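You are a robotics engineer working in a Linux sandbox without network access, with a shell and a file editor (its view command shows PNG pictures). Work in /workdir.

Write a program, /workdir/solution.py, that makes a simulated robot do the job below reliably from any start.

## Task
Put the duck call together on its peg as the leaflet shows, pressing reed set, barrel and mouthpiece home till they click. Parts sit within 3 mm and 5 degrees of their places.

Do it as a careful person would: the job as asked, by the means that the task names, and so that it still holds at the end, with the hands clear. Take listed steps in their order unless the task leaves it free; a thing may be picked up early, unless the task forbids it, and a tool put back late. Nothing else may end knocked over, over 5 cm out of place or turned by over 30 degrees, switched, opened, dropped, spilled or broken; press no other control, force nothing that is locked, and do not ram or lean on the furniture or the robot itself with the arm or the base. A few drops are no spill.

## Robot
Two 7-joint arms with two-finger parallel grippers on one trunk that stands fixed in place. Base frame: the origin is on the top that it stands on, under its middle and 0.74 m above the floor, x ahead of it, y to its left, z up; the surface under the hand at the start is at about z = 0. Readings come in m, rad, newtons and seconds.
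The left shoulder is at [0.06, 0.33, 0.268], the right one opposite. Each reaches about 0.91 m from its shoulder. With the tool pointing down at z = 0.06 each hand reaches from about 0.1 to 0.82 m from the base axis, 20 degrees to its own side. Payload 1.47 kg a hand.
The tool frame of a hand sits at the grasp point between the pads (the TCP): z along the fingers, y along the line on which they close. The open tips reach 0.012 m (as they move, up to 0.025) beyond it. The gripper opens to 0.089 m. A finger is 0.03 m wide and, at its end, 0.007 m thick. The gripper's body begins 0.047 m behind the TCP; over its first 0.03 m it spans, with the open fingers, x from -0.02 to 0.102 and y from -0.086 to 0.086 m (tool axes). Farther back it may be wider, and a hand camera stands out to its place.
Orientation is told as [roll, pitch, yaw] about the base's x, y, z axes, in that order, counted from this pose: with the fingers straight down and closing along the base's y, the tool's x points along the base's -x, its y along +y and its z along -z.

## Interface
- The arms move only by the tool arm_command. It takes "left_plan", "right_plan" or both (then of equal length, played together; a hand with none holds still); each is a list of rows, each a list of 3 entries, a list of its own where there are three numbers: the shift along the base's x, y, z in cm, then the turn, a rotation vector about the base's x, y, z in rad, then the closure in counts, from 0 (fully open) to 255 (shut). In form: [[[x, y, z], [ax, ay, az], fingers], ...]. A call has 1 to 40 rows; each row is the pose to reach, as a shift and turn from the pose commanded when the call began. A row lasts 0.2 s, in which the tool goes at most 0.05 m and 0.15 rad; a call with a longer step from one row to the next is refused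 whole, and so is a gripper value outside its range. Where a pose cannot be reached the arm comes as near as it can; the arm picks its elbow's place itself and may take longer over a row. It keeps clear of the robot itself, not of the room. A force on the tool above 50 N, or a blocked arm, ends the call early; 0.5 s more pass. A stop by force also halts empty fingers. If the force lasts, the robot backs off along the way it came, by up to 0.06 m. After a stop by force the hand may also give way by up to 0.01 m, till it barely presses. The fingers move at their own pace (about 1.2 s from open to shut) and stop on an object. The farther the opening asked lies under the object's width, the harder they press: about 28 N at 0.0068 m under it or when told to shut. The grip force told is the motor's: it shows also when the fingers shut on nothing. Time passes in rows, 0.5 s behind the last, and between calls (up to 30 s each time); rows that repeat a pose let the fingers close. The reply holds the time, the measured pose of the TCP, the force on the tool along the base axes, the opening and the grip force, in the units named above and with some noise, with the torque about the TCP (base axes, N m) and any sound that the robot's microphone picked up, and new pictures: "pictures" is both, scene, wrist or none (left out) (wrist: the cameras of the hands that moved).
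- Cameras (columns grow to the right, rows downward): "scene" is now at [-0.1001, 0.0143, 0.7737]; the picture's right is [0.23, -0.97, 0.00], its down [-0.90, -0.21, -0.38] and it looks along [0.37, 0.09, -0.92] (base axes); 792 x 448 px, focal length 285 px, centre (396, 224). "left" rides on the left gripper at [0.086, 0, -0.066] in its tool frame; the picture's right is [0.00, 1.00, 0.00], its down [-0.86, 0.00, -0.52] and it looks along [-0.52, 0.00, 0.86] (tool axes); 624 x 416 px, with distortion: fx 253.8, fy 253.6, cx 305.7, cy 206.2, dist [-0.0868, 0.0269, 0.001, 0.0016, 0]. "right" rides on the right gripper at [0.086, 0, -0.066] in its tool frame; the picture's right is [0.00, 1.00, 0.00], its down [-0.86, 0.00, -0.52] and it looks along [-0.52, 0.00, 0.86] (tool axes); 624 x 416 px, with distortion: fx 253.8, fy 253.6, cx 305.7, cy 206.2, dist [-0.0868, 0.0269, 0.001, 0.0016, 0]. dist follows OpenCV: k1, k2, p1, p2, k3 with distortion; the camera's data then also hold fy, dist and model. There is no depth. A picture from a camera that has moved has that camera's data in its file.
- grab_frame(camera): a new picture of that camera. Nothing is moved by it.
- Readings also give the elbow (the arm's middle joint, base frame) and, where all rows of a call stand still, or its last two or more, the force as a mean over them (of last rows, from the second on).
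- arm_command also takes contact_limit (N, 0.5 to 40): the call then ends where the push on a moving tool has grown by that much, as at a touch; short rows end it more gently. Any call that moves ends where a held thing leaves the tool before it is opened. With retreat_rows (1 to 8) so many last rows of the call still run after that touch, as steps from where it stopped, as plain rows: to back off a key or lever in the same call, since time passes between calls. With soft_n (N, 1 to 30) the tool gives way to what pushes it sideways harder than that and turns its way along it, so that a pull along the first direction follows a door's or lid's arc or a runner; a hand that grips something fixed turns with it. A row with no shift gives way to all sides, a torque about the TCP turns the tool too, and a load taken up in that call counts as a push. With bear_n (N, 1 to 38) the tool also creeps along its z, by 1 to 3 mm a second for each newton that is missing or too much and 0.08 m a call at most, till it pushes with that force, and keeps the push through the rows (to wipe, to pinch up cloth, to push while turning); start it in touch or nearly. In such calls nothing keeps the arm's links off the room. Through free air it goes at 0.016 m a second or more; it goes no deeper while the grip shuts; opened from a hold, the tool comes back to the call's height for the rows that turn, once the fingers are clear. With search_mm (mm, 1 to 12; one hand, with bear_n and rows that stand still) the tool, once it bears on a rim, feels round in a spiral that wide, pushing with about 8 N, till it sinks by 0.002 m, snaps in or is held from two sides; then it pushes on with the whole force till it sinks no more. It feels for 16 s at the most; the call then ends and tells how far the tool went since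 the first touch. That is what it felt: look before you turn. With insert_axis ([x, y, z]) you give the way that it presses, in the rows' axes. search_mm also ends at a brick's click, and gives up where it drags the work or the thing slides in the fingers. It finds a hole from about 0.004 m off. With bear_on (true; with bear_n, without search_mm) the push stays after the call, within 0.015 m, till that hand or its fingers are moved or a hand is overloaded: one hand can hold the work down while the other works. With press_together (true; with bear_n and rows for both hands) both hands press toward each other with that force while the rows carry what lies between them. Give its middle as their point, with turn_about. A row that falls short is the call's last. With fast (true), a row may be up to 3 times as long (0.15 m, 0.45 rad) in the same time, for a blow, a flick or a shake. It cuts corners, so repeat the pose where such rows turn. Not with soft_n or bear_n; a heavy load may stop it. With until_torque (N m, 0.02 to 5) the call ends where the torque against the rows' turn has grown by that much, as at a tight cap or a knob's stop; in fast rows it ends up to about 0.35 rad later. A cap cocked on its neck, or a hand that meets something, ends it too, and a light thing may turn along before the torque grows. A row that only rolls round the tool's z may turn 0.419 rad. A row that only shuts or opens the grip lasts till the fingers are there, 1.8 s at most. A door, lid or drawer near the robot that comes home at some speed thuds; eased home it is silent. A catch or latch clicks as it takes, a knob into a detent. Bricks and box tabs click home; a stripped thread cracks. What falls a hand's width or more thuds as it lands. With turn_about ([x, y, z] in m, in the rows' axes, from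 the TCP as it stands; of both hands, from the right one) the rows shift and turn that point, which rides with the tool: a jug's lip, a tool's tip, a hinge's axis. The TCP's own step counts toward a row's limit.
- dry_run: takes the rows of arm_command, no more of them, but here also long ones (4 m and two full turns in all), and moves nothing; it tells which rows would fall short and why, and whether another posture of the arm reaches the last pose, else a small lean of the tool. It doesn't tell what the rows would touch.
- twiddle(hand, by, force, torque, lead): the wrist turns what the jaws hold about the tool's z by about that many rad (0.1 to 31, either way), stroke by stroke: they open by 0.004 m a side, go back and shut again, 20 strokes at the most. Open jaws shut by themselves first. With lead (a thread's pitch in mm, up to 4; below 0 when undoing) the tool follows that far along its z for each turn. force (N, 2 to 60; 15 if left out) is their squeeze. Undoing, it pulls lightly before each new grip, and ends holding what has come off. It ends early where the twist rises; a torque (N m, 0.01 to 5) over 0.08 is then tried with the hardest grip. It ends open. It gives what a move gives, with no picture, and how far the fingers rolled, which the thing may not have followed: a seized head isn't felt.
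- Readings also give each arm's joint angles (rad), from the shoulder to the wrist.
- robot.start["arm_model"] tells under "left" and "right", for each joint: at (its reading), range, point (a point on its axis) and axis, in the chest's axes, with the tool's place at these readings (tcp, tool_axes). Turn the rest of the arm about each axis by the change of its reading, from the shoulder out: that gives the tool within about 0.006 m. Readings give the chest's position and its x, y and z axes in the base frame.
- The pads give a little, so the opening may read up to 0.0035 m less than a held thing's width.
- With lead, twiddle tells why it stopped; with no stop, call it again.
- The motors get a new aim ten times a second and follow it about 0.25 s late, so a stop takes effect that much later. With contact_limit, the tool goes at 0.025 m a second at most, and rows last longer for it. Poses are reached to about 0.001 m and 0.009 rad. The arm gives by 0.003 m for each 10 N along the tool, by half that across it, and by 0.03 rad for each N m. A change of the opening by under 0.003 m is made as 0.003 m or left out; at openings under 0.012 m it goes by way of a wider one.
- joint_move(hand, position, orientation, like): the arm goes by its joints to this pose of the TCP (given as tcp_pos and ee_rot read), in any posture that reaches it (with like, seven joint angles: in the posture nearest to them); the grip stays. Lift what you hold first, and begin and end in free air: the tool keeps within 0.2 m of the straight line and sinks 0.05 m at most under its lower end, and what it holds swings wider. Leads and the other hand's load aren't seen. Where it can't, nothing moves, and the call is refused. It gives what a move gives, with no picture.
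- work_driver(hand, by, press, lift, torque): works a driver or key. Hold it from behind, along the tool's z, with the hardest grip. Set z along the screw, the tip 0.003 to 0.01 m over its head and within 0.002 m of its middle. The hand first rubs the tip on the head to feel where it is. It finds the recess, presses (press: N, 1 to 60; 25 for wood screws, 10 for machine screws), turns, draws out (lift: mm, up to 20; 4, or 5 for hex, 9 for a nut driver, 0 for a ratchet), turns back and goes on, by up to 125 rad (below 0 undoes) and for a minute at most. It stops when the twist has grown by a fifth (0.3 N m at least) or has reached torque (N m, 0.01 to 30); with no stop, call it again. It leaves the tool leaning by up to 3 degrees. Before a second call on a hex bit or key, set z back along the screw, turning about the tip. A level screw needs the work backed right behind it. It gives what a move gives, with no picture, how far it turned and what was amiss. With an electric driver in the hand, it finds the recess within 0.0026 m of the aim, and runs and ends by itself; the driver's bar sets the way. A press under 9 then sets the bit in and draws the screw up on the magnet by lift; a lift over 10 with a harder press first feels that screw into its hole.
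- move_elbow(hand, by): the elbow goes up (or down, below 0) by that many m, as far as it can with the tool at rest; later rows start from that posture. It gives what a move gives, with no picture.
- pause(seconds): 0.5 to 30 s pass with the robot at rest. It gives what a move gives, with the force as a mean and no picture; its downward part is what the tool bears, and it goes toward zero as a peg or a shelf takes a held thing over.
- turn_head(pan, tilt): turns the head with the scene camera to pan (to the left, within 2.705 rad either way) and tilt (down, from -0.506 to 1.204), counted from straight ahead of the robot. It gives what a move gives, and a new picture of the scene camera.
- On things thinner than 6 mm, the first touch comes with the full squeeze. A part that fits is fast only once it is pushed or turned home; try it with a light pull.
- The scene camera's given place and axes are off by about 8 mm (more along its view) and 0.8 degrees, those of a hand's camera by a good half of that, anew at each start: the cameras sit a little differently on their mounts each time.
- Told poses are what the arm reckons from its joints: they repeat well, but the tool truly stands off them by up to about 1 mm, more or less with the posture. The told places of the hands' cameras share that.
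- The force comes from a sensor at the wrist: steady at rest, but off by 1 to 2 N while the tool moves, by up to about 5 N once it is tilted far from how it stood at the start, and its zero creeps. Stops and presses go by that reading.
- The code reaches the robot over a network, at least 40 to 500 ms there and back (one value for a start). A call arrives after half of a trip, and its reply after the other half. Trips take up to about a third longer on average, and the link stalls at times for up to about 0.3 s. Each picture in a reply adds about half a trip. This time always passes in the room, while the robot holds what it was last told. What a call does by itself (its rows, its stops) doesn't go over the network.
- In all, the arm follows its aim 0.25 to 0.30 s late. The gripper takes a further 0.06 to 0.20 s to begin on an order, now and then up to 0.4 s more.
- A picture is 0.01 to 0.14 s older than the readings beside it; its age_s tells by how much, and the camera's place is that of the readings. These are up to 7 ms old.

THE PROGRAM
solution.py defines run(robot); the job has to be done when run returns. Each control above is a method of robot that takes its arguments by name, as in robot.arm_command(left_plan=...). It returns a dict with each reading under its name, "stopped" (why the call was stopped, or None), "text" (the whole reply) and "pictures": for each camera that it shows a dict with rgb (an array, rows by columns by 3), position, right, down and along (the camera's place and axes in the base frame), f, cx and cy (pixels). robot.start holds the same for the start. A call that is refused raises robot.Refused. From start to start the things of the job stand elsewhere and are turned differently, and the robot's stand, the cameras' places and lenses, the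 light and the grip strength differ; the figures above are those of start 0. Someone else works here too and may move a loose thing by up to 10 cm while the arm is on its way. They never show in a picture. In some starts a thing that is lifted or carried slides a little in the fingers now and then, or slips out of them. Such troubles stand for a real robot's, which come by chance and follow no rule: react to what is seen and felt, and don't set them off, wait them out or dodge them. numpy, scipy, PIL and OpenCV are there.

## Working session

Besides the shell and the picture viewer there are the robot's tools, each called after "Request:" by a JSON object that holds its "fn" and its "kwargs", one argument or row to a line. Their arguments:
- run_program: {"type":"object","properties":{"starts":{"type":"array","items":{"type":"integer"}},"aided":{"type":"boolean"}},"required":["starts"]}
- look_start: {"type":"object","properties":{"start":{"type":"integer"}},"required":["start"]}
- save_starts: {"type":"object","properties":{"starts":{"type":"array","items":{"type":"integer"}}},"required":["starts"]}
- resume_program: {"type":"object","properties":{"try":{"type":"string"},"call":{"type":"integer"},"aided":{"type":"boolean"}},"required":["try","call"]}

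Start 0 reads:
time_s: 0.0
left_tcp_pos: [0.3538, 0.2982, 0.3434]
left_ee_rot: [-0.003, 0.0, -0.002]
left_contact_force: [0.0, 0.0, 0.0]
left_wrist_torque: [0.0, 0.0, 0.0]
left_grip_width: 0.0887
left_gripper_force: 0.0
left_joint angles: [1.222, -0.913, -0.661, 2.222, -0.508, 1.695, -2.435]
left_elbow: [0.0199, 0.535, 0.48]
right_tcp_pos: [0.4625, -0.0117, 0.3252]
right_ee_rot: [0.0, 0.0, 0.0]
right_contact_force: [0.0, 0.0, 0.0]
right_wrist_torque: [0.0, 0.0, 0.0]
right_grip_width: 0.0887
right_gripper_force: 0.0
right_joint angles: [0.449, 0.12, 0.239, 1.62, -0.028, 1.403, -2.452]
right_elbow: [0.132, -0.2811, 0.5529]
chest position: [0.0001, -0.0, 0.2679]
chest axes: [[1.0, 0.0, 0.0], [0.0, 1.0, 0.0], [0.0, 0.0, 1.0]]
head pan, tilt: [0.234, 1.178]
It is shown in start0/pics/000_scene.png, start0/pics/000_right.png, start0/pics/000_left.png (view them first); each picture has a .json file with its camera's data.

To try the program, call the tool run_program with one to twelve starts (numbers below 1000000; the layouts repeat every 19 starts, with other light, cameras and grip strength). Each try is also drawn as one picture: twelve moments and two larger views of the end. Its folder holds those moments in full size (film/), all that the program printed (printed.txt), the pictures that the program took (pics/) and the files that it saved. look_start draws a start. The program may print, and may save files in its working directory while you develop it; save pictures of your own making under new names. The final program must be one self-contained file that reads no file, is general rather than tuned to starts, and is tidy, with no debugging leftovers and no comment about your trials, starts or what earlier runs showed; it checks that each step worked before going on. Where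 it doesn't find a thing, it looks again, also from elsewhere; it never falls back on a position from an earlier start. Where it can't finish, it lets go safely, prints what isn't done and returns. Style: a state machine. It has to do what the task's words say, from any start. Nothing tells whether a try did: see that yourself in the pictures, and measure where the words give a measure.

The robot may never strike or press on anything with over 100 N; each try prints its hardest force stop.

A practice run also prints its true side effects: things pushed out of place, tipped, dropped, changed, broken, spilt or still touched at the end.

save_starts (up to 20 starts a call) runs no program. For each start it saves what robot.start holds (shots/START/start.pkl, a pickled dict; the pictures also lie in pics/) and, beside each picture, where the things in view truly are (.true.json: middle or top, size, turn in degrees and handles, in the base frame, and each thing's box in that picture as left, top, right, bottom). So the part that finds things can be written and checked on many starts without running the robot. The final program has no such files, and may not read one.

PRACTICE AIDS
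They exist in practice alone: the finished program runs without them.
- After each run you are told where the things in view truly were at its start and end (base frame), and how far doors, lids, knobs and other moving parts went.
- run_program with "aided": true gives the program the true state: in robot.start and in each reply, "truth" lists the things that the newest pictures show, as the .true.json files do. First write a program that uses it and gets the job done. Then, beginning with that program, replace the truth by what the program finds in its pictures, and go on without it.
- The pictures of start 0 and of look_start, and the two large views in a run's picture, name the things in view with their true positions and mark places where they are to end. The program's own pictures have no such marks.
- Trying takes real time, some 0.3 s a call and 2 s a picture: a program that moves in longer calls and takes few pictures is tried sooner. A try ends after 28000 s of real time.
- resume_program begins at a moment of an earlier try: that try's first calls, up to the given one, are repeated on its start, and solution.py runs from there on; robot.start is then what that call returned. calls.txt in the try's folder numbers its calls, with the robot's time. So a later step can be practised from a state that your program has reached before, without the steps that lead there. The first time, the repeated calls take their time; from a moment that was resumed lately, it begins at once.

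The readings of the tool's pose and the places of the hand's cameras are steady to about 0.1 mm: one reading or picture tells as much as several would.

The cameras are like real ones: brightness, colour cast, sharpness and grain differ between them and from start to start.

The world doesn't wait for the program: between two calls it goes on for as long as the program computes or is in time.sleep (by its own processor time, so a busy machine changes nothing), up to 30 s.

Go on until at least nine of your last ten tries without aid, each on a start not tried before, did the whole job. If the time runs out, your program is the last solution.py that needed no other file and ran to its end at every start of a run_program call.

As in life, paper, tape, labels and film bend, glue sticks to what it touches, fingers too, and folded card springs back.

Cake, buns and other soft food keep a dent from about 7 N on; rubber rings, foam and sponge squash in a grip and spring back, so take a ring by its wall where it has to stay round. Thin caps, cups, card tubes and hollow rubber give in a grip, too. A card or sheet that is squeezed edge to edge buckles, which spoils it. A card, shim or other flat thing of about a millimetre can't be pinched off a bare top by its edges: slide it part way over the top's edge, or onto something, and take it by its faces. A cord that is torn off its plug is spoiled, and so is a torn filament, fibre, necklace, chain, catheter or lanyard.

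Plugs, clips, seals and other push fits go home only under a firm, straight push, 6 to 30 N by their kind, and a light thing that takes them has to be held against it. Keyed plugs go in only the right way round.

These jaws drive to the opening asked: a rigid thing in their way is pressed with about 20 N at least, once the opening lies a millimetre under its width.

```bash
cd /workdir; ls -laR . | head -50; cat start0/pics/*.json; nproc; python3 -c "import cv2, scipy, numpy; print(cv2.__version__, scipy.__version__, numpy.__version__)"; pip list 2>/dev/null
```

```text
.:
total 16
drwxr-xr-x  4 agent agent 4096 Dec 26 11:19 .
drwxr-xr-x 22 root  root  4096 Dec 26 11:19 ..
drwxr-xr-x  2 agent agent 4096 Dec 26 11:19 pics
drwxr-xr-x  3 agent agent 4096 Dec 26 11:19 start0

./pics:
total 8
drwxr-xr-x 2 agent agent 4096 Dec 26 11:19 .
drwxr-xr-x 4 agent agent 4096 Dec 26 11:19 ..

./start0:
total 12
drwxr-xr-x 3 agent agent 4096 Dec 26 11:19 .
drwxr-xr-x 4 agent agent 4096 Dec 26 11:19 ..
drwxr-xr-x 2 agent agent 4096 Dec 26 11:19 pics

./start0/pics:
total 1176
drwxr-xr-x 2 agent agent   4096 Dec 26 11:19 .
drwxr-xr-x 3 agent agent   4096 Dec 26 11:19 ..
-rw-r--r-- 1 agent agent    272 Jan  1  1970 000_left.json
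-rw-r--r-- 1 agent agent 363779 Jan  1  1970 000_left.png
-rw-r--r-- 1 agent agent    273 Jan  1  1970 000_right.json
-rw-r--r-- 1 agent agent 370856 Jan  1  1970 000_right.png
-rw-r--r-- 1 agent agent    199 Jan  1  1970 000_scene.json
-rw-r--r-- 1 agent agent 446434 Jan  1  1970 000_scene.png
{"position": [0.267, 0.2987, 0.4099], "right": [-0.0001, 1.0, -0.0024], "down": [0.8563, 0.0013, 0.5165], "along": [0.5165, -0.002, -0.8563], "f": 253.8, "cx": 305.7, "cy": 206.2, "fy": 253.6, "dist": [-0.0868, 0.0269, 0.001, 0.0016, 0], "model": "radial", "age_s": 0.052}{"position": [0.3751, -0.0112, 0.3914], "right": [-0.0012, 1.0, 0.0012], "down": [0.8561, 0.0004, 0.5167], "along": [0.5167, 0.0017, -0.8561], "f": 253.8, "cx": 305.7, "cy": 206.2, "fy": 253.6, "dist": [-0.0868, 0.0269, 0.001, 0.0016, 0], "model": "radial", "age_s": 0.047}{"position": [-0.1001, 0.0143, 0.7737], "right": [0.2312, -0.9729, 0.0], "down": [-0.8991, -0.2137, -0.3821], "along": [0.3717, 0.0883, -0.9241], "f": 285.3, "cx": 396.0, "cy": 224.0, "age_s": 0.023}2
4.12.0 1.16.1 2.3.5
```

View /workdir/start0/pics/000_scene.png

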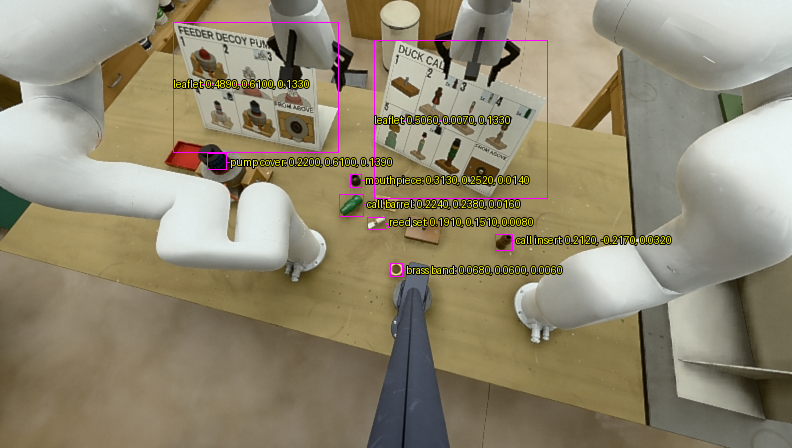

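View /workdir/start0/pics/000_right.png

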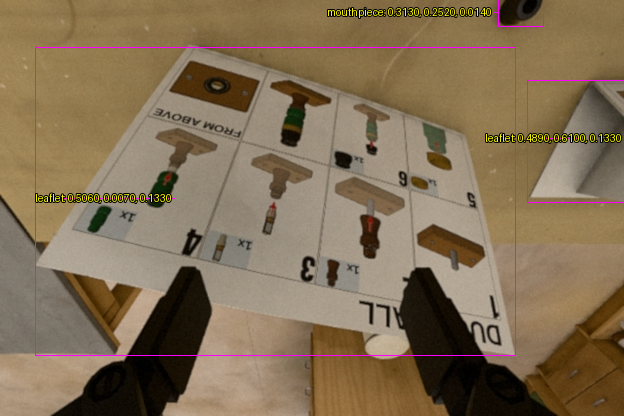

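View /workdir/start0/pics/000_left.png

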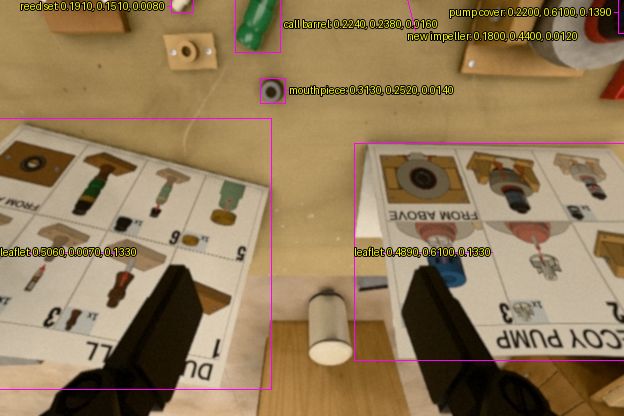

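Request:
{"fn": "save_starts", "kwargs": {
  "starts": [0,1,2,3,4,5,6,7,8,9,10,11,12,13,14,15,16,17,18]
}}

```text
shots/0: start.pkl, pics/000_scene.true.json, pics/000_right.true.json, pics/000_left.true.json
shots/1: start.pkl, pics/000_scene.true.json, pics/000_right.true.json, pics/000_left.true.json
shots/2: start.pkl, pics/000_scene.true.json, pics/000_right.true.json, pics/000_left.true.json
shots/3: start.pkl, pics/000_scene.true.json, pics/000_right.true.json, pics/000_left.true.json
shots/4: start.pkl, pics/000_scene.true.json, pics/000_right.true.json, pics/000_left.true.json
shots/5: start.pkl, pics/000_scene.true.json, pics/000_right.true.json, pics/000_left.true.json
shots/6: start.pkl, pics/000_scene.true.json, pics/000_right.true.json, pics/000_left.true.json
shots/7: start.pkl, pics/000_scene.true.json, pics/000_right.true.json, pics/000_left.true.json
shots/8: start.pkl, pics/000_scene.true.json, pics/000_right.true.json, pics/000_left.true.json
shots/9: start.pkl, pics/000_scene.true.json, pics/000_right.true.json, pics/000_left.true.json
shots/10: start.pkl, pics/000_scene.true.json, pics/000_right.true.json, pics/000_left.true.json
shots/11: start.pkl, pics/000_scene.true.json, pics/000_right.true.json, pics/000_left.true.json
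shots/12: start.pkl, pics/000_scene.true.json, pics/000_right.true.json, pics/000_left.true.json
shots/13: start.pkl, pics/000_scene.true.json, pics/000_right.true.json, pics/000_left.true.json
shots/14: start.pkl, pics/000_scene.true.json, pics/000_right.true.json, pics/000_left.true.json
shots/15: start.pkl, pics/000_scene.true.json, pics/000_right.true.json, pics/000_left.true.json
shots/16: start.pkl, pics/000_scene.true.json, pics/000_right.true.json, pics/000_left.true.json
shots/17: start.pkl, pics/000_scene.true.json, pics/000_right.true.json, pics/000_left.true.json
shots/18: start.pkl, pics/000_scene.true.json, pics/000_right.true.json, pics/000_left.true.json
```

```bash
cd /workdir; ls shots/0 shots/0/pics; cat shots/0/pics/000_scene.true.json; echo; python3 -c "
import pickle
d=pickle.load(open('shots/0/start.pkl','rb'))
for k,v in d.items():
    if k=='pictures':
        for c,p in v.items(): print(c,{a:(b if a!='rgb' else b.shape) for a,b in p.items()})
    else: print(k,v)
"
```

```text
shots/0:
pics
start.pkl

shots/0/pics:
000_left.json
000_left.png
000_left.true.json
000_right.json
000_right.png
000_right.true.json
000_scene.json
000_scene.png
000_scene.true.json
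{"time_s": 0.0, "things": [{"name": "call insert", "centre": [0.212, -0.217, 0.032], "size": [0.034, 0.032, 0.063], "yaw": -142.0, "tilt": 0, "foot_top_z": [0.0, 0.063], "box": [495, 234, 512, 250]}, {"name": "brass band", "centre": [0.068, 0.06, 0.006], "size": [0.034, 0.033, 0.012], "yaw": 17.0, "tilt": 0, "foot_top_z": [0.0, 0.012], "box": [390, 263, 402, 276]}, {"name": "reed set", "centre": [0.191, 0.151, 0.008], "size": [0.015, 0.016, 0.056], "yaw": 43.0, "tilt": 90, "foot_top_z": [0.0, 0.016], "box": [367, 217, 385, 229]}, {"name": "call barrel", "centre": [0.224, 0.238, 0.016], "size": [0.034, 0.032, 0.072], "yaw": -121.0, "tilt": 90, "foot_top_z": [0.0, 0.032], "box": [339, 194, 363, 216]}, {"name": "mouthpiece", "centre": [0.313, 0.252, 0.014], "size": [0.034, 0.032, 0.028], "yaw": 105.0, "tilt": 0, "foot_top_z": [0.0, 0.028], "box": [350, 174, 361, 187]}, {"name": "leaflet", "centre": [0.506, 0.007, 0.133], "size": [0.42, 0.193, 0.265], "yaw": -107.0, "tilt": 0, "foot_top_z": [0.0, 0.265], "box": [374, 40, 547, 198]}, {"name": "pump cover", "centre": [0.22, 0.61, 0.139], "size": [0.049, 0.046, 0.033], "yaw": -90.0, "tilt": 0, "foot_top_z": [0.122, 0.155], "box": [207, 153, 226, 169]}, {"name": "new impeller", "centre": [0.18, 0.44, 0.012], "size": [0.036, 0.034, 0.023], "yaw": -90.0, "tilt": 0, "foot_top_z": [0.0, 0.023]}, {"name": "leaflet", "centre": [0.489, 0.61, 0.133], "size": [0.42, 0.193, 0.265], "yaw": -90.0, "tilt": 0, "foot_top_z": [0.0, 0.265], "box": [173, 22, 338, 152]}]}
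stopped None
text time_s: 0.0
left_tcp_pos: [0.3538, 0.2982, 0.3434]
left_ee_rot: [-0.003, 0.0, -0.002]
left_contact_force: [0.0, 0.0, 0.0]
left_wrist_torque: [0.0, 0.0, 0.0]
left_grip_width: 0.0887
left_gripper_force: 0.0
left_joint angles: [1.222, -0.913, -0.661, 2.222, -0.508, 1.695, -2.435]
left_elbow: [0.0199, 0.535, 0.48]
right_tcp_pos: [0.4625, -0.0117, 0.3252]
right_ee_rot: [0.0, 0.0, 0.0]
right_contact_force: [0.0, 0.0, 0.0]
right_wrist_torque: [0.0, 0.0, 0.0]
right_grip_width: 0.0887
right_gripper_force: 0.0
right_joint angles: [0.449, 0.12, 0.239, 1.62, -0.028, 1.403, -2.452]
right_elbow: [0.132, -0.2811, 0.5529]
chest position: [0.0001, -0.0, 0.2679]
chest axes: [[1.0, 0.0, 0.0], [0.0, 1.0, 0.0], [0.0, 0.0, 1.0]]
head pan, tilt: [0.234, 1.178]
time_s 0.0
left_tcp_pos [0.3538, 0.2982, 0.3434]
left_ee_rot [-0.003, 0.0, -0.002]
left_contact_force [0.0, 0.0, 0.0]
left_wrist_torque [0.0, 0.0, 0.0]
left_grip_width 0.0887
left_gripper_force 0.0
left_joint angles [1.222, -0.913, -0.661, 2.222, -0.508, 1.695, -2.435]
left_elbow [0.0199, 0.535, 0.48]
right_tcp_pos [0.4625, -0.0117, 0.3252]
right_ee_rot [0.0, 0.0, 0.0]
right_contact_force [0.0, 0.0, 0.0]
right_wrist_torque [0.0, 0.0, 0.0]
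right_grip_width 0.0887
right_gripper_force 0.0
right_joint angles [0.449, 0.12, 0.239, 1.62, -0.028, 1.403, -2.452]
right_elbow [0.132, -0.2811, 0.5529]
chest position [0.0001, -0.0, 0.2679]
chest axes [[1.0, 0.0, 0.0], [0.0, 1.0, 0.0], [0.0, 0.0, 1.0]]
head pan, tilt [0.234, 1.178]
scene {'position': array([-0.1001,  0.0143,  0.7737]), 'right': array([ 0.2312, -0.9729,  0.    ]), 'down': array([-0.8991, -0.2137, -0.3821]), 'along': array([ 0.3717,  0.0883, -0.9241]), 'f': 285.3, 'cx': 396.0, 'cy': 224.0, 'age_s': 0.023, 'rgb': (448, 792, 3)}
right {'position': array([ 0.3751, -0.0112,  0.3914]), 'right': array([-0.0012,  1.    ,  0.0012]), 'down': array([8.561e-01, 4.000e-04, 5.167e-01]), 'along': array([ 0.5167,  0.0017, -0.8561]), 'f': 253.8, 'cx': 305.7, 'cy': 206.2, 'fy': 253.6, 'dist': array([-0.0868,  0.0269,  0.001 ,  0.0016,  0.    ]), 'model': 'radial', 'age_s': 0.047, 'rgb': (416, 624, 3)}
left {'position': array([0.267 , 0.2987, 0.4099]), 'right': array([-1.0e-04,  1.0e+00, -2.4e-03]), 'down': array([0.8563, 0.0013, 0.5165]), 'along': array([ 0.5165, -0.002 , -0.8563]), 'f': 253.8, 'cx': 305.7, 'cy': 206.2, 'fy': 253.6, 'dist': array([-0.0868,  0.0269,  0.001 ,  0.0016,  0.    ]), 'model': 'radial', 'age_s': 0.052, 'rgb': (416, 624, 3)}
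arm_model {'left': {'at': [1.22243, -0.91246, -0.66131, 2.2225, -0.50859, 1.69454, -2.43439], 'range': [[-3.05433, 3.05433], [-2.02458, 2.05949], [-3.05433, 3.05433], [-0.05236, 3.15905], [-3.05433, 3.05433], [-1.65806, 3.10669], [-3.05433, 3.05433]], 'point': [[0.06, 0.33, 0.0], [0.06, 0.33, 0.0], [-0.0191, 0.5478, 0.1793], [0.0198, 0.535, 0.2121], [0.2963, 0.3484, 0.322], [0.2963, 0.3484, 0.322], [0.3539, 0.2987, 0.2251]], 'axis': [[0.0, 0.0, -1.0], [0.9399, 0.3414, 0.0], [0.2701, -0.7435, -0.6118], [0.6135, 0.6226, -0.4858], [-0.7538, 0.645, -0.1253], [0.6504, 0.7596, -0.0031], [0.0006, 0.0036, 1.0]], 'slides': [False, False, False, False, False, False, False], 'tcp': [0.3539, 0.2981, 0.0754], 'tool_axes': [[-1.0, 0.001, 0.0006], [0.001, 1.0, -0.0036], [-0.0006, -0.0036, -1.0]]}, 'right': {'at': [0.44855, 0.1213, 0.23841, 1.62001, -0.02862, 1.40377, -2.45131], 'range': [[-3.05433, 3.05433], [-2.02458, 2.05949], [-3.05433, 3.05433], [-0.05236, 3.15905], [-3.05433, 3.05433], [-1.65806, 3.10669], [-3.05433, 3.05433]], 'point': [[0.06, -0.33, 0.0], [0.06, -0.33, 0.0], [0.0919, -0.3146, 0.2909], [0.1322, -0.2815, 0.2847], [0.404, -0.06, 0.3041], [0.404, -0.06, 0.3041], [0.4626, -0.0116, 0.2071]], 'axis': [[0.0, 0.0, 1.0], [-0.4336, 0.9011, 0.0], [0.109, 0.0525, 0.9927], [-0.6327, 0.7739, 0.0286], [0.7604, 0.6278, -0.1663], [-0.6366, 0.7712, 0.0004], [-0.0002, 0.0003, -1.0]], 'slides': [False, False, False, False, False, False, False], 'tcp': [0.4626, -0.0116, 0.0573], 'tool_axes': [[-1.0, 0.0001, 0.0002], [0.0001, 1.0, 0.0003], [-0.0002, 0.0003, -1.0]]}}
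```

```bash
cd /workdir; python3 -c "
import json,pickle
for s in range(19):
    d=pickle.load(open(f'shots/{s}/start.pkl','rb'))
    print('---',s,d['left_tcp_pos'],d['right_tcp_pos'],d['left_ee_rot'],d['right_ee_rot'],d['head pan, tilt'],d['chest position'], d['pictures']['scene']['position'], d['pictures']['scene']['f'], d['pictures']['left']['f'], d['pictures']['left']['rgb'].shape)
    seen={}
    for c in ['scene','left','right']:
        for t in json.load(open(f'shots/{s}/pics/000_{c}.true.json'))['things']:
            seen[(t['name'],tuple(t['centre']))]=t
    for t in seen.values(): print('   ',t['name'],t['centre'],t['size'],t['yaw'],t['tilt'], {k:v for k,v in t.items() if k not in ('name','centre','size','yaw','tilt','box','foot_top_z')})
"
mkdir -p view; python3 -c "
from PIL import Image
for g in range(0,19,6):
    W=Image.new('RGB',(792*2,448*3))
    for i,s in enumerate(range(g,min(g+6,19))):
        W.paste(Image.open(f'/workdir/shots/{s}/pics/000_scene.png'),((i%2)*792,(i//2)*448))
    W.save(f'/workdir/view/scenes{g}.png')
"
```

```text
--- 0 [0.3538, 0.2982, 0.3434] [0.4625, -0.0117, 0.3252] [-0.003, 0.0, -0.002] [0.0, 0.0, 0.0] [0.234, 1.178] [0.0001, -0.0, 0.2679] [-0.1001  0.0143  0.7737] 285.3 253.8 (416, 624, 3)
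    call insert [0.212, -0.217, 0.032] [0.034, 0.032, 0.063] -142.0 0 {}
    brass band [0.068, 0.06, 0.006] [0.034, 0.033, 0.012] 17.0 0 {}
    reed set [0.191, 0.151, 0.008] [0.015, 0.016, 0.056] 43.0 90 {}
    call barrel [0.224, 0.238, 0.016] [0.034, 0.032, 0.072] -121.0 90 {}
    mouthpiece [0.313, 0.252, 0.014] [0.034, 0.032, 0.028] 105.0 0 {}
    leaflet [0.506, 0.007, 0.133] [0.42, 0.193, 0.265] -107.0 0 {}
    pump cover [0.22, 0.61, 0.139] [0.049, 0.046, 0.033] -90.0 0 {}
    new impeller [0.18, 0.44, 0.012] [0.036, 0.034, 0.023] -90.0 0 {}
    leaflet [0.489, 0.61, 0.133] [0.42, 0.193, 0.265] -90.0 0 {}
--- 1 [0.4219, 0.3025, 0.2721] [0.3831, -0.0816, 0.3106] [0.0, 0.0, 0.0] [0.0, 0.0, 0.0] [-0.079, 1.049] [0.0, -0.0001, 0.2681] [-0.0885 -0.0056  0.7823] 281.5 253.8 (416, 624, 3)
    call insert [0.367, -0.016, 0.032] [0.034, 0.032, 0.063] -129.0 0 {}
    brass band [0.306, -0.171, 0.006] [0.034, 0.033, 0.012] 126.0 0 {}
    reed set [0.228, 0.2, 0.008] [0.015, 0.016, 0.056] 70.0 90 {}
    call barrel [0.339, 0.207, 0.016] [0.034, 0.032, 0.072] -98.0 90 {}
    mouthpiece [0.175, 0.098, 0.014] [0.034, 0.032, 0.028] -151.0 0 {}
    leaflet [0.53, -0.167, 0.133] [0.42, 0.193, 0.265] -92.0 0 {}
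    pump cover [0.27, 0.56, 0.139] [0.049, 0.046, 0.033] -90.0 0 {}
    leaflet [0.539, 0.56, 0.133] [0.42, 0.193, 0.265] -90.0 0 {}
    new impeller [0.23, 0.39, 0.012] [0.036, 0.034, 0.023] -90.0 0 {}
--- 2 [0.3985, 0.2345, 0.2755] [0.372, -0.1247, 0.36] [-0.002, 0.002, 0.0] [-0.002, -0.002, -0.004] [0.024, 1.121] [0.0001, 0.0, 0.2678] [-0.0937  0.0016  0.7774] 355.2 253.8 (416, 624, 3)
    call insert [0.289, -0.114, 0.032] [0.034, 0.032, 0.063] -78.0 0 {}
    brass band [0.186, 0.124, 0.006] [0.034, 0.033, 0.012] 25.0 0 {}
    reed set [0.259, 0.109, 0.008] [0.015, 0.016, 0.056] 175.0 90 {}
    call barrel [0.367, -0.171, 0.016] [0.034, 0.032, 0.072] 53.0 90 {}
    mouthpiece [0.382, 0.243, 0.014] [0.034, 0.032, 0.028] 164.0 0 {}
    leaflet [0.539, -0.079, 0.133] [0.42, 0.193, 0.265] -86.0 0 {}
    new impeller [0.23, 0.39, 0.012] [0.036, 0.034, 0.023] -90.0 0 {}
    pump cover [0.27, 0.56, 0.139] [0.049, 0.046, 0.033] -90.0 0 {}
    leaflet [0.539, 0.56, 0.133] [0.42, 0.193, 0.265] -90.0 0 {}
--- 3 [0.3814, 0.2624, 0.2926] [0.3906, -0.0289, 0.3167] [0.0, -0.003, -0.002] [-0.002, 0.0, 0.0] [-0.169, 1.068] [-0.0, 0.0, 0.2681] [-0.0906 -0.0118  0.781 ] 286.7 253.8 (416, 624, 3)
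    call insert [0.106, -0.091, 0.032] [0.034, 0.032, 0.063] 5.0 0 {}
    brass band [0.306, 0.079, 0.006] [0.034, 0.033, 0.012] -165.0 0 {}
    reed set [0.258, -0.023, 0.008] [0.015, 0.016, 0.056] -163.0 90 {}
    call barrel [0.105, 0.129, 0.016] [0.034, 0.032, 0.072] -63.0 90 {}
    mouthpiece [0.204, 0.174, 0.014] [0.034, 0.032, 0.028] 22.0 0 {}
    leaflet [0.479, 0.136, 0.133] [0.42, 0.193, 0.265] -101.0 0 {}
--- 4 [0.4611, 0.0383, 0.2336] [0.3674, -0.2828, 0.3164] [0.0, 0.0, 0.0] [-0.002, -0.002, -0.002] [-0.033, 1.21] [0.0, -0.0001, 0.268] [-0.1011 -0.0019  0.7718] 371.2 253.8 (416, 624, 3)
    call insert [0.081, -0.106, 0.032] [0.034, 0.032, 0.063] -109.0 0 {}
    brass band [0.249, -0.319, 0.006] [0.034, 0.033, 0.012] 155.0 0 {}
    reed set [0.164, 0.038, 0.008] [0.015, 0.016, 0.056] -165.0 90 {}
    call barrel [0.295, -0.063, 0.016] [0.034, 0.032, 0.072] 105.0 90 {}
    mouthpiece [0.205, 0.125, 0.014] [0.034, 0.032, 0.028] 8.0 0 {}
    leaflet [0.505, -0.022, 0.133] [0.42, 0.193, 0.265] -86.0 0 {}
--- 5 [0.3828, 0.0795, 0.3038] [0.4734, -0.3049, 0.2658] [0.0, 0.002, 0.0] [0.0, 0.0, 0.0] [-0.175, 1.169] [0.0, -0.0001, 0.2681] [-0.0987 -0.0108  0.7742] 367.6 253.8 (416, 624, 3)
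    call insert [0.289, 0.029, 0.032] [0.034, 0.032, 0.063] 110.0 0 {}
    brass band [0.357, -0.131, 0.006] [0.034, 0.033, 0.012] -74.0 0 {}
    reed set [0.222, -0.12, 0.008] [0.015, 0.016, 0.056] -70.0 90 {}
    call barrel [0.093, -0.104, 0.016] [0.034, 0.032, 0.072] 151.0 90 {}
    mouthpiece [0.274, 0.195, 0.014] [0.034, 0.032, 0.028] -79.0 0 {}
    leaflet [0.528, -0.138, 0.133] [0.42, 0.193, 0.265] -91.0 0 {}
--- 6 [0.351, 0.3019, 0.3383] [0.4627, -0.0126, 0.2851] [0.0, 0.0, 0.0] [0.0, 0.0, -0.002] [0.274, 1.194] [0.0, 0.0001, 0.2679] [-0.1021  0.0163  0.7727] 289.3 253.8 (416, 624, 3)
    call insert [0.161, 0.129, 0.032] [0.034, 0.032, 0.063] 133.0 0 {}
    brass band [0.215, -0.111, 0.006] [0.034, 0.033, 0.012] 164.0 0 {}
    reed set [0.058, 0.088, 0.008] [0.015, 0.016, 0.056] 156.0 90 {}
    call barrel [0.271, 0.252, 0.016] [0.034, 0.032, 0.072] -89.0 90 {}
    mouthpiece [0.118, 0.017, 0.014] [0.034, 0.032, 0.028] 110.0 0 {}
    leaflet [0.458, -0.018, 0.133] [0.42, 0.193, 0.265] -78.0 0 {}
    pump cover [0.22, 0.61, 0.139] [0.049, 0.046, 0.033] -90.0 0 {}
    new impeller [0.18, 0.44, 0.012] [0.036, 0.034, 0.023] -90.0 0 {}
    leaflet [0.489, 0.61, 0.133] [0.42, 0.193, 0.265] -90.0 0 {}
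--- 7 [0.3865, 0.0631, 0.3398] [0.393, -0.4327, 0.298] [-0.004, -0.002, -0.002] [0.0, -0.002, 0.0] [0.04, 1.196] [-0.0002, 0.0001, 0.2681] [-0.0999  0.0024  0.7728] 346.5 253.8 (416, 624, 3)
    call insert [0.152, -0.013, 0.032] [0.034, 0.032, 0.063] 42.0 0 {}
    brass band [0.069, -0.077, 0.006] [0.034, 0.033, 0.012] -145.0 0 {}
    reed set [0.294, -0.123, 0.008] [0.015, 0.016, 0.056] -128.0 90 {}
    call barrel [0.379, -0.072, 0.016] [0.034, 0.032, 0.072] -144.0 90 {}
    mouthpiece [0.193, -0.149, 0.014] [0.034, 0.032, 0.028] -16.0 0 {}
    leaflet [0.558, -0.064, 0.133] [0.42, 0.193, 0.265] -84.0 0 {}
--- 8 [0.4625, 0.0174, 0.3442] [0.3821, -0.2606, 0.3413] [0.0, -0.002, 0.0] [0.0, 0.0, 0.0] [-0.143, 1.185] [-0.0002, -0.0001, 0.2681] [-0.0996 -0.0087  0.7733] 286.5 253.8 (416, 624, 3)
    call insert [0.23, -0.2, 0.032] [0.034, 0.032, 0.063] 112.0 0 {}
    brass band [0.079, -0.099, 0.006] [0.034, 0.033, 0.012] -151.0 0 {}
    reed set [0.172, -0.087, 0.008] [0.015, 0.016, 0.056] 47.0 90 {}
    call barrel [0.157, 0.086, 0.016] [0.034, 0.032, 0.072] 50.0 90 {}
    mouthpiece [0.317, 0.001, 0.014] [0.034, 0.032, 0.028] -19.0 0 {}
    leaflet [0.553, 0.04, 0.133] [0.42, 0.193, 0.265] -87.0 0 {}
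--- 9 [0.3899, -0.0314, 0.2805] [0.382, -0.5143, 0.3529] [0.0, 0.0, -0.002] [0.0, 0.0, 0.0] [-0.168, 1.134] [0.0001, -0.0001, 0.2681] [-0.0957 -0.0109  0.7765] 367.6 253.8 (416, 624, 3)
    call insert [0.326, -0.07, 0.032] [0.034, 0.032, 0.063] -104.0 0 {}
    brass band [0.216, -0.331, 0.006] [0.034, 0.033, 0.012] -81.0 0 {}
    reed set [0.173, -0.101, 0.008] [0.015, 0.016, 0.056] 49.0 90 {}
    call barrel [0.22, -0.212, 0.016] [0.034, 0.032, 0.072] 13.0 90 {}
    mouthpiece [0.269, 0.043, 0.014] [0.034, 0.032, 0.028] 77.0 0 {}
    leaflet [0.49, -0.014, 0.133] [0.42, 0.193, 0.265] -90.0 0 {}
--- 10 [0.3554, 0.1648, 0.3343] [0.3816, -0.0886, 0.3202] [0.002, 0.0, 0.0] [0.0, 0.0, -0.002] [0.152, 1.194] [0.0002, 0.0001, 0.268] [-0.1004  0.0091  0.7728] 273.1 253.8 (416, 624, 3)
    call insert [0.312, -0.106, 0.032] [0.034, 0.032, 0.063] -176.0 0 {}
    brass band [0.229, -0.083, 0.006] [0.034, 0.033, 0.012] 86.0 0 {}
    reed set [0.188, -0.018, 0.008] [0.015, 0.016, 0.056] -35.0 90 {}
    call barrel [0.213, 0.173, 0.016] [0.034, 0.032, 0.072] 89.0 90 {}
    mouthpiece [0.08, 0.124, 0.014] [0.034, 0.032, 0.028] 71.0 0 {}
    leaflet [0.541, -0.008, 0.133] [0.42, 0.193, 0.265] -81.0 0 {}
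    new impeller [0.23, 0.44, 0.012] [0.036, 0.034, 0.023] -90.0 0 {}
--- 11 [0.3831, 0.0806, 0.3608] [0.4146, -0.2736, 0.3633] [0.0, 0.0, 0.0] [0.0, 0.0, -0.002] [0.049, 1.159] [0.0, 0.0001, 0.2681] [-0.097   0.0031  0.7749] 366.3 253.8 (416, 624, 3)
    call insert [0.176, 0.201, 0.032] [0.034, 0.032, 0.063] -162.0 0 {}
    brass band [0.126, -0.01, 0.006] [0.034, 0.033, 0.012] -96.0 0 {}
    reed set [0.212, 0.024, 0.008] [0.015, 0.016, 0.056] -103.0 90 {}
    call barrel [0.31, -0.21, 0.016] [0.034, 0.032, 0.072] 130.0 90 {}
    mouthpiece [0.204, -0.108, 0.014] [0.034, 0.032, 0.028] -167.0 0 {}
    leaflet [0.496, -0.02, 0.133] [0.42, 0.193, 0.265] -84.0 0 {}
--- 12 [0.3902, 0.0311, 0.2868] [0.3783, -0.2658, 0.3382] [0.004, 0.0, -0.004] [0.004, 0.002, -0.002] [-0.281, 1.194] [-0.0001, 0.0, 0.2679] [-0.1022 -0.0166  0.7727] 365.0 253.8 (416, 624, 3)
    call insert [0.296, -0.187, 0.032] [0.034, 0.032, 0.063] 161.0 0 {}
    brass band [0.225, -0.172, 0.006] [0.034, 0.033, 0.012] -158.0 0 {}
    reed set [0.09, 0.034, 0.008] [0.015, 0.016, 0.056] -64.0 90 {}
    call barrel [0.119, -0.046, 0.016] [0.034, 0.032, 0.072] 62.0 90 {}
    mouthpiece [0.259, 0.042, 0.014] [0.034, 0.032, 0.028] 170.0 0 {}
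    leaflet [0.523, -0.162, 0.133] [0.42, 0.193, 0.265] -106.0 0 {}
--- 13 [0.3457, 0.5061, 0.3633] [0.4609, 0.041, 0.26] [0.0, 0.0, 0.0] [0.0, 0.0, 0.0] [0.403, 1.044] [0.0001, -0.0, 0.2682] [-0.0937  0.0283  0.7827] 301.7 253.8 (416, 624, 3)
    call insert [0.192, 0.087, 0.032] [0.034, 0.032, 0.063] 149.0 0 {}
    brass band [0.032, 0.143, 0.006] [0.034, 0.033, 0.012] 52.0 0 {}
    reed set [0.267, -0.016, 0.008] [0.015, 0.016, 0.056] 59.0 90 {}
    call barrel [0.153, 0.197, 0.016] [0.034, 0.032, 0.072] -167.0 90 {}
    mouthpiece [0.217, 0.286, 0.014] [0.034, 0.032, 0.028] -108.0 0 {}
    leaflet [0.501, 0.123, 0.133] [0.42, 0.193, 0.265] -101.0 0 {}
    pump cover [0.27, 0.76, 0.139] [0.049, 0.046, 0.033] -90.0 0 {}
    new impeller [0.23, 0.59, 0.012] [0.036, 0.034, 0.023] -90.0 0 {}
    leaflet [0.539, 0.76, 0.133] [0.42, 0.193, 0.265] -90.0 0 {}
--- 14 [0.4186, 0.1973, 0.2798] [0.4192, -0.1954, 0.281] [-0.002, 0.0, -0.002] [-0.002, 0.0, 0.0] [-0.108, 1.171] [0.0001, 0.0002, 0.2681] [-0.0982 -0.0067  0.7742] 330.1 253.8 (416, 624, 3)
    call insert [0.308, 0.113, 0.032] [0.034, 0.032, 0.063] 119.0 0 {}
    brass band [0.379, -0.025, 0.006] [0.034, 0.033, 0.012] -174.0 0 {}
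    reed set [0.201, 0.104, 0.008] [0.015, 0.016, 0.056] -102.0 90 {}
    call barrel [0.236, -0.175, 0.016] [0.034, 0.032, 0.072] -103.0 90 {}
    mouthpiece [0.101, 0.038, 0.014] [0.034, 0.032, 0.028] 167.0 0 {}
    leaflet [0.563, -0.075, 0.133] [0.42, 0.193, 0.265] -89.0 0 {}
    new impeller [0.23, 0.34, 0.012] [0.036, 0.034, 0.023] -90.0 0 {}
    pump cover [0.27, 0.51, 0.139] [0.049, 0.046, 0.033] -90.0 0 {}
    leaflet [0.539, 0.51, 0.133] [0.42, 0.193, 0.265] -90.0 0 {}
--- 15 [0.4369, 0.1527, 0.2747] [0.4124, -0.2114, 0.2883] [0.0, 0.0, 0.0] [0.0, -0.004, 0.002] [0.035, 1.154] [0.0001, 0.0002, 0.268] [-0.0965  0.0023  0.7752] 320.0 253.8 (416, 624, 3)
    call insert [0.193, -0.098, 0.032] [0.034, 0.032, 0.063] -137.0 0 {}
    brass band [0.293, -0.187, 0.006] [0.034, 0.033, 0.012] -122.0 0 {}
    reed set [0.316, -0.059, 0.008] [0.015, 0.016, 0.056] -18.0 90 {}
    call barrel [0.201, 0.124, 0.016] [0.034, 0.032, 0.072] 174.0 90 {}
    mouthpiece [0.264, 0.139, 0.014] [0.034, 0.032, 0.028] -42.0 0 {}
    leaflet [0.533, -0.172, 0.133] [0.42, 0.193, 0.265] -98.0 0 {}
    new impeller [0.23, 0.39, 0.012] [0.036, 0.034, 0.023] -90.0 0 {}
--- 16 [0.3803, 0.4809, 0.3498] [0.4629, -0.0046, 0.3389] [0.0, 0.0, 0.0] [0.0, 0.0, 0.0] [0.068, 1.166] [0.0002, 0.0002, 0.268] [-0.0976  0.0043  0.7744] 296.5 253.8 (416, 624, 3)
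    call insert [0.172, -0.041, 0.032] [0.034, 0.032, 0.063] -26.0 0 {}
    brass band [0.127, 0.202, 0.006] [0.034, 0.033, 0.012] -2.0 0 {}
    reed set [0.271, -0.051, 0.008] [0.015, 0.016, 0.056] -171.0 90 {}
    call barrel [0.018, 0.147, 0.016] [0.034, 0.032, 0.072] -33.0 90 {}
    mouthpiece [0.237, 0.153, 0.014] [0.034, 0.032, 0.028] -101.0 0 {}
    leaflet [0.536, -0.053, 0.133] [0.42, 0.193, 0.265] -94.0 0 {}
    pump cover [0.27, 0.66, 0.139] [0.049, 0.046, 0.033] -90.0 0 {}
    leaflet [0.539, 0.66, 0.133] [0.42, 0.193, 0.265] -90.0 0 {}
    new impeller [0.23, 0.49, 0.012] [0.036, 0.034, 0.023] -90.0 0 {}
--- 17 [0.357, 0.1612, 0.3459] [0.4316, -0.1675, 0.2822] [0.0, 0.0, 0.0] [0.0, 0.0, -0.002] [0.031, 1.241] [-0.0001, -0.0001, 0.2681] [-0.1039  0.0018  0.7699] 337.5 253.8 (416, 624, 3)
    call insert [0.097, -0.042, 0.032] [0.034, 0.032, 0.063] 31.0 0 {}
    brass band [0.212, -0.195, 0.006] [0.034, 0.033, 0.012] 162.0 0 {}
    reed set [0.219, 0.026, 0.008] [0.015, 0.016, 0.056] 68.0 90 {}
    call barrel [0.092, 0.108, 0.016] [0.034, 0.032, 0.072] 30.0 90 {}
    mouthpiece [0.185, 0.197, 0.014] [0.034, 0.032, 0.028] -32.0 0 {}
    leaflet [0.461, 0.05, 0.133] [0.42, 0.193, 0.265] -75.0 0 {}
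--- 18 [0.3535, 0.2983, 0.3335] [0.5127, -0.02, 0.2833] [0.0, 0.0, 0.0] [0.0, -0.002, 0.0] [0.286, 1.178] [-0.0001, -0.0, 0.2679] [-0.101   0.0174  0.7737] 355.1 253.8 (416, 624, 3)
    call insert [0.113, -0.012, 0.032] [0.034, 0.032, 0.063] 120.0 0 {}
    brass band [0.17, -0.084, 0.006] [0.034, 0.033, 0.012] 179.0 0 {}
    reed set [0.068, 0.147, 0.008] [0.015, 0.016, 0.056] 30.0 90 {}
    call barrel [0.354, 0.036, 0.016] [0.034, 0.032, 0.072] 57.0 90 {}
    mouthpiece [0.26, 0.228, 0.014] [0.034, 0.032, 0.028] 130.0 0 {}
    leaflet [0.517, 0.051, 0.133] [0.42, 0.193, 0.265] -89.0 0 {}
    new impeller [0.23, 0.49, 0.012] [0.036, 0.034, 0.023] -90.0 0 {}
    pump cover [0.27, 0.66, 0.139] [0.049, 0.046, 0.033] -90.0 0 {}
```

View /workdir/view/scenes0.png

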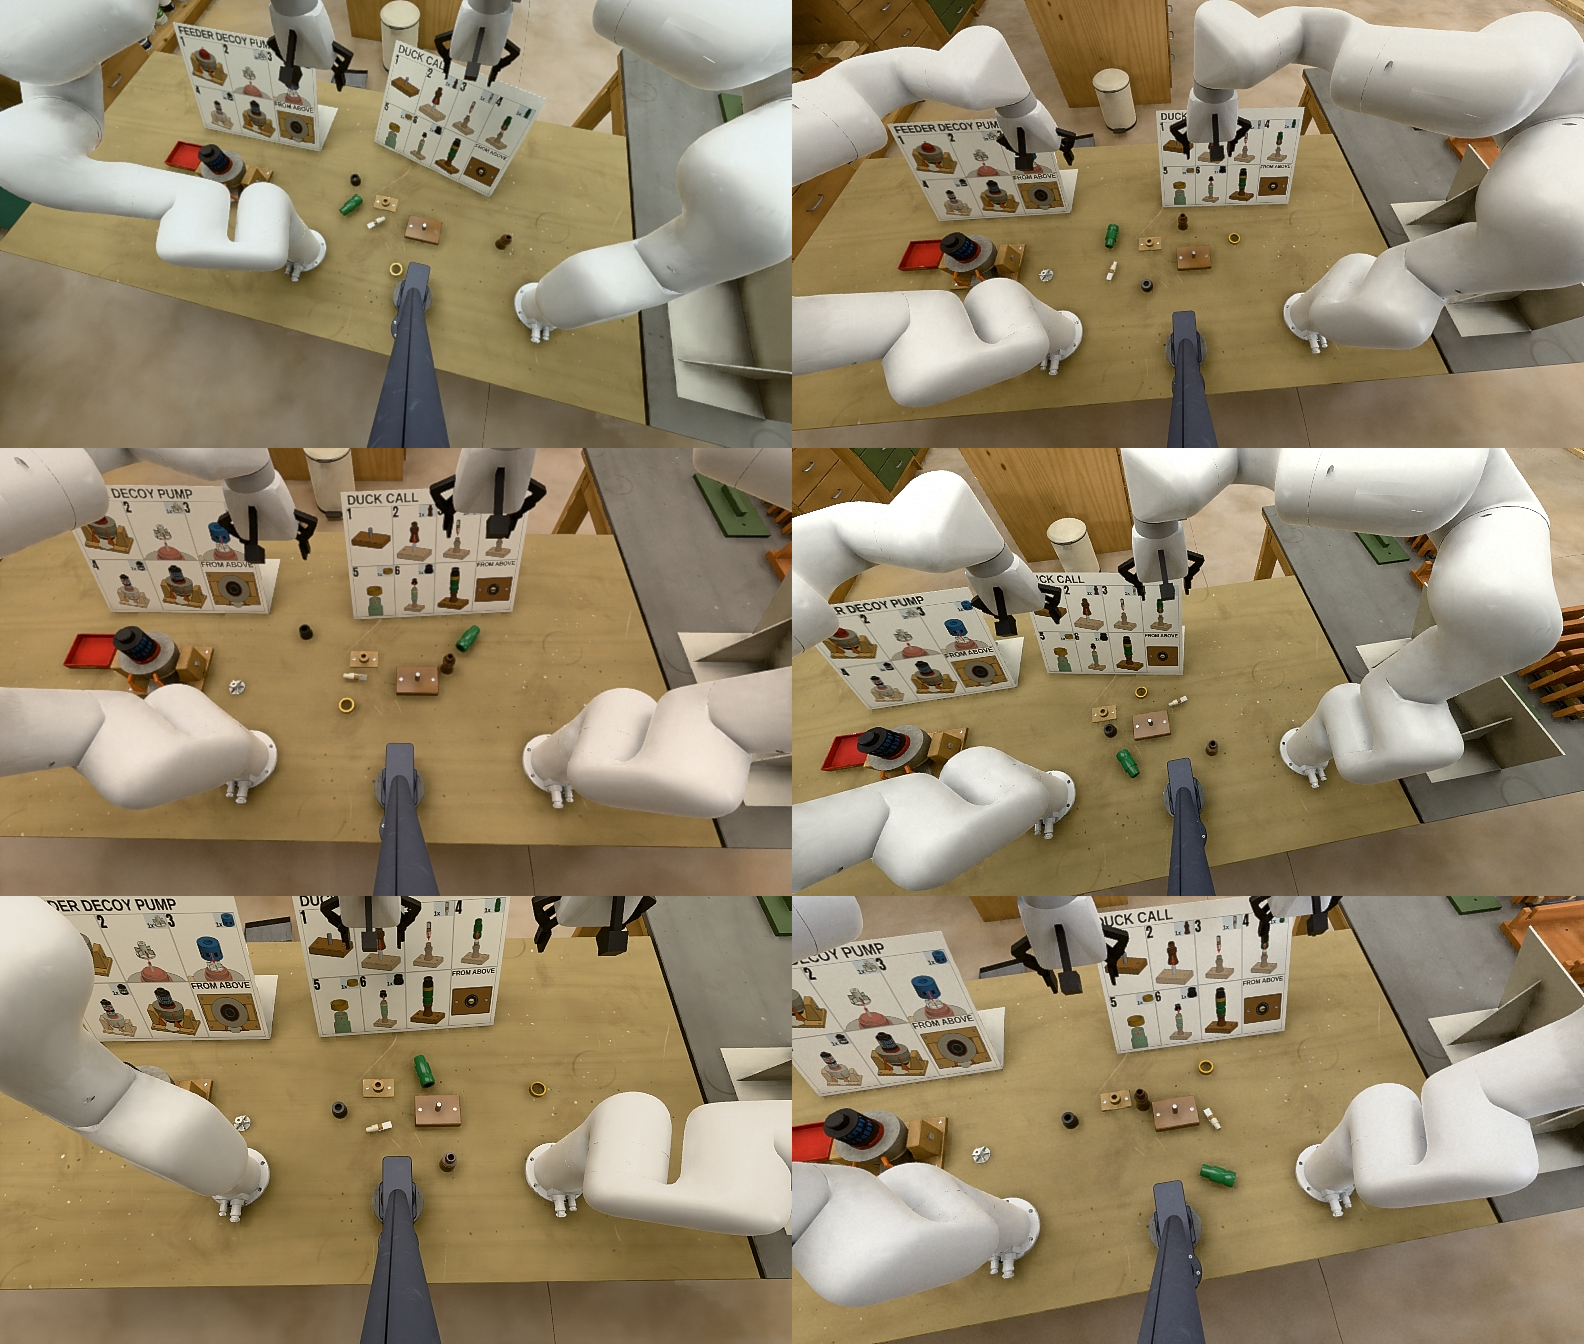

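```bash
cd /workdir; python3 -c "
from PIL import Image
for g in (6,12):
    pass
im=Image.open('shots/0/pics/000_right.png').rotate(180).resize((1560,1040),Image.LANCZOS); im.save('view/a.png')
"
```

```text
(no output)
```

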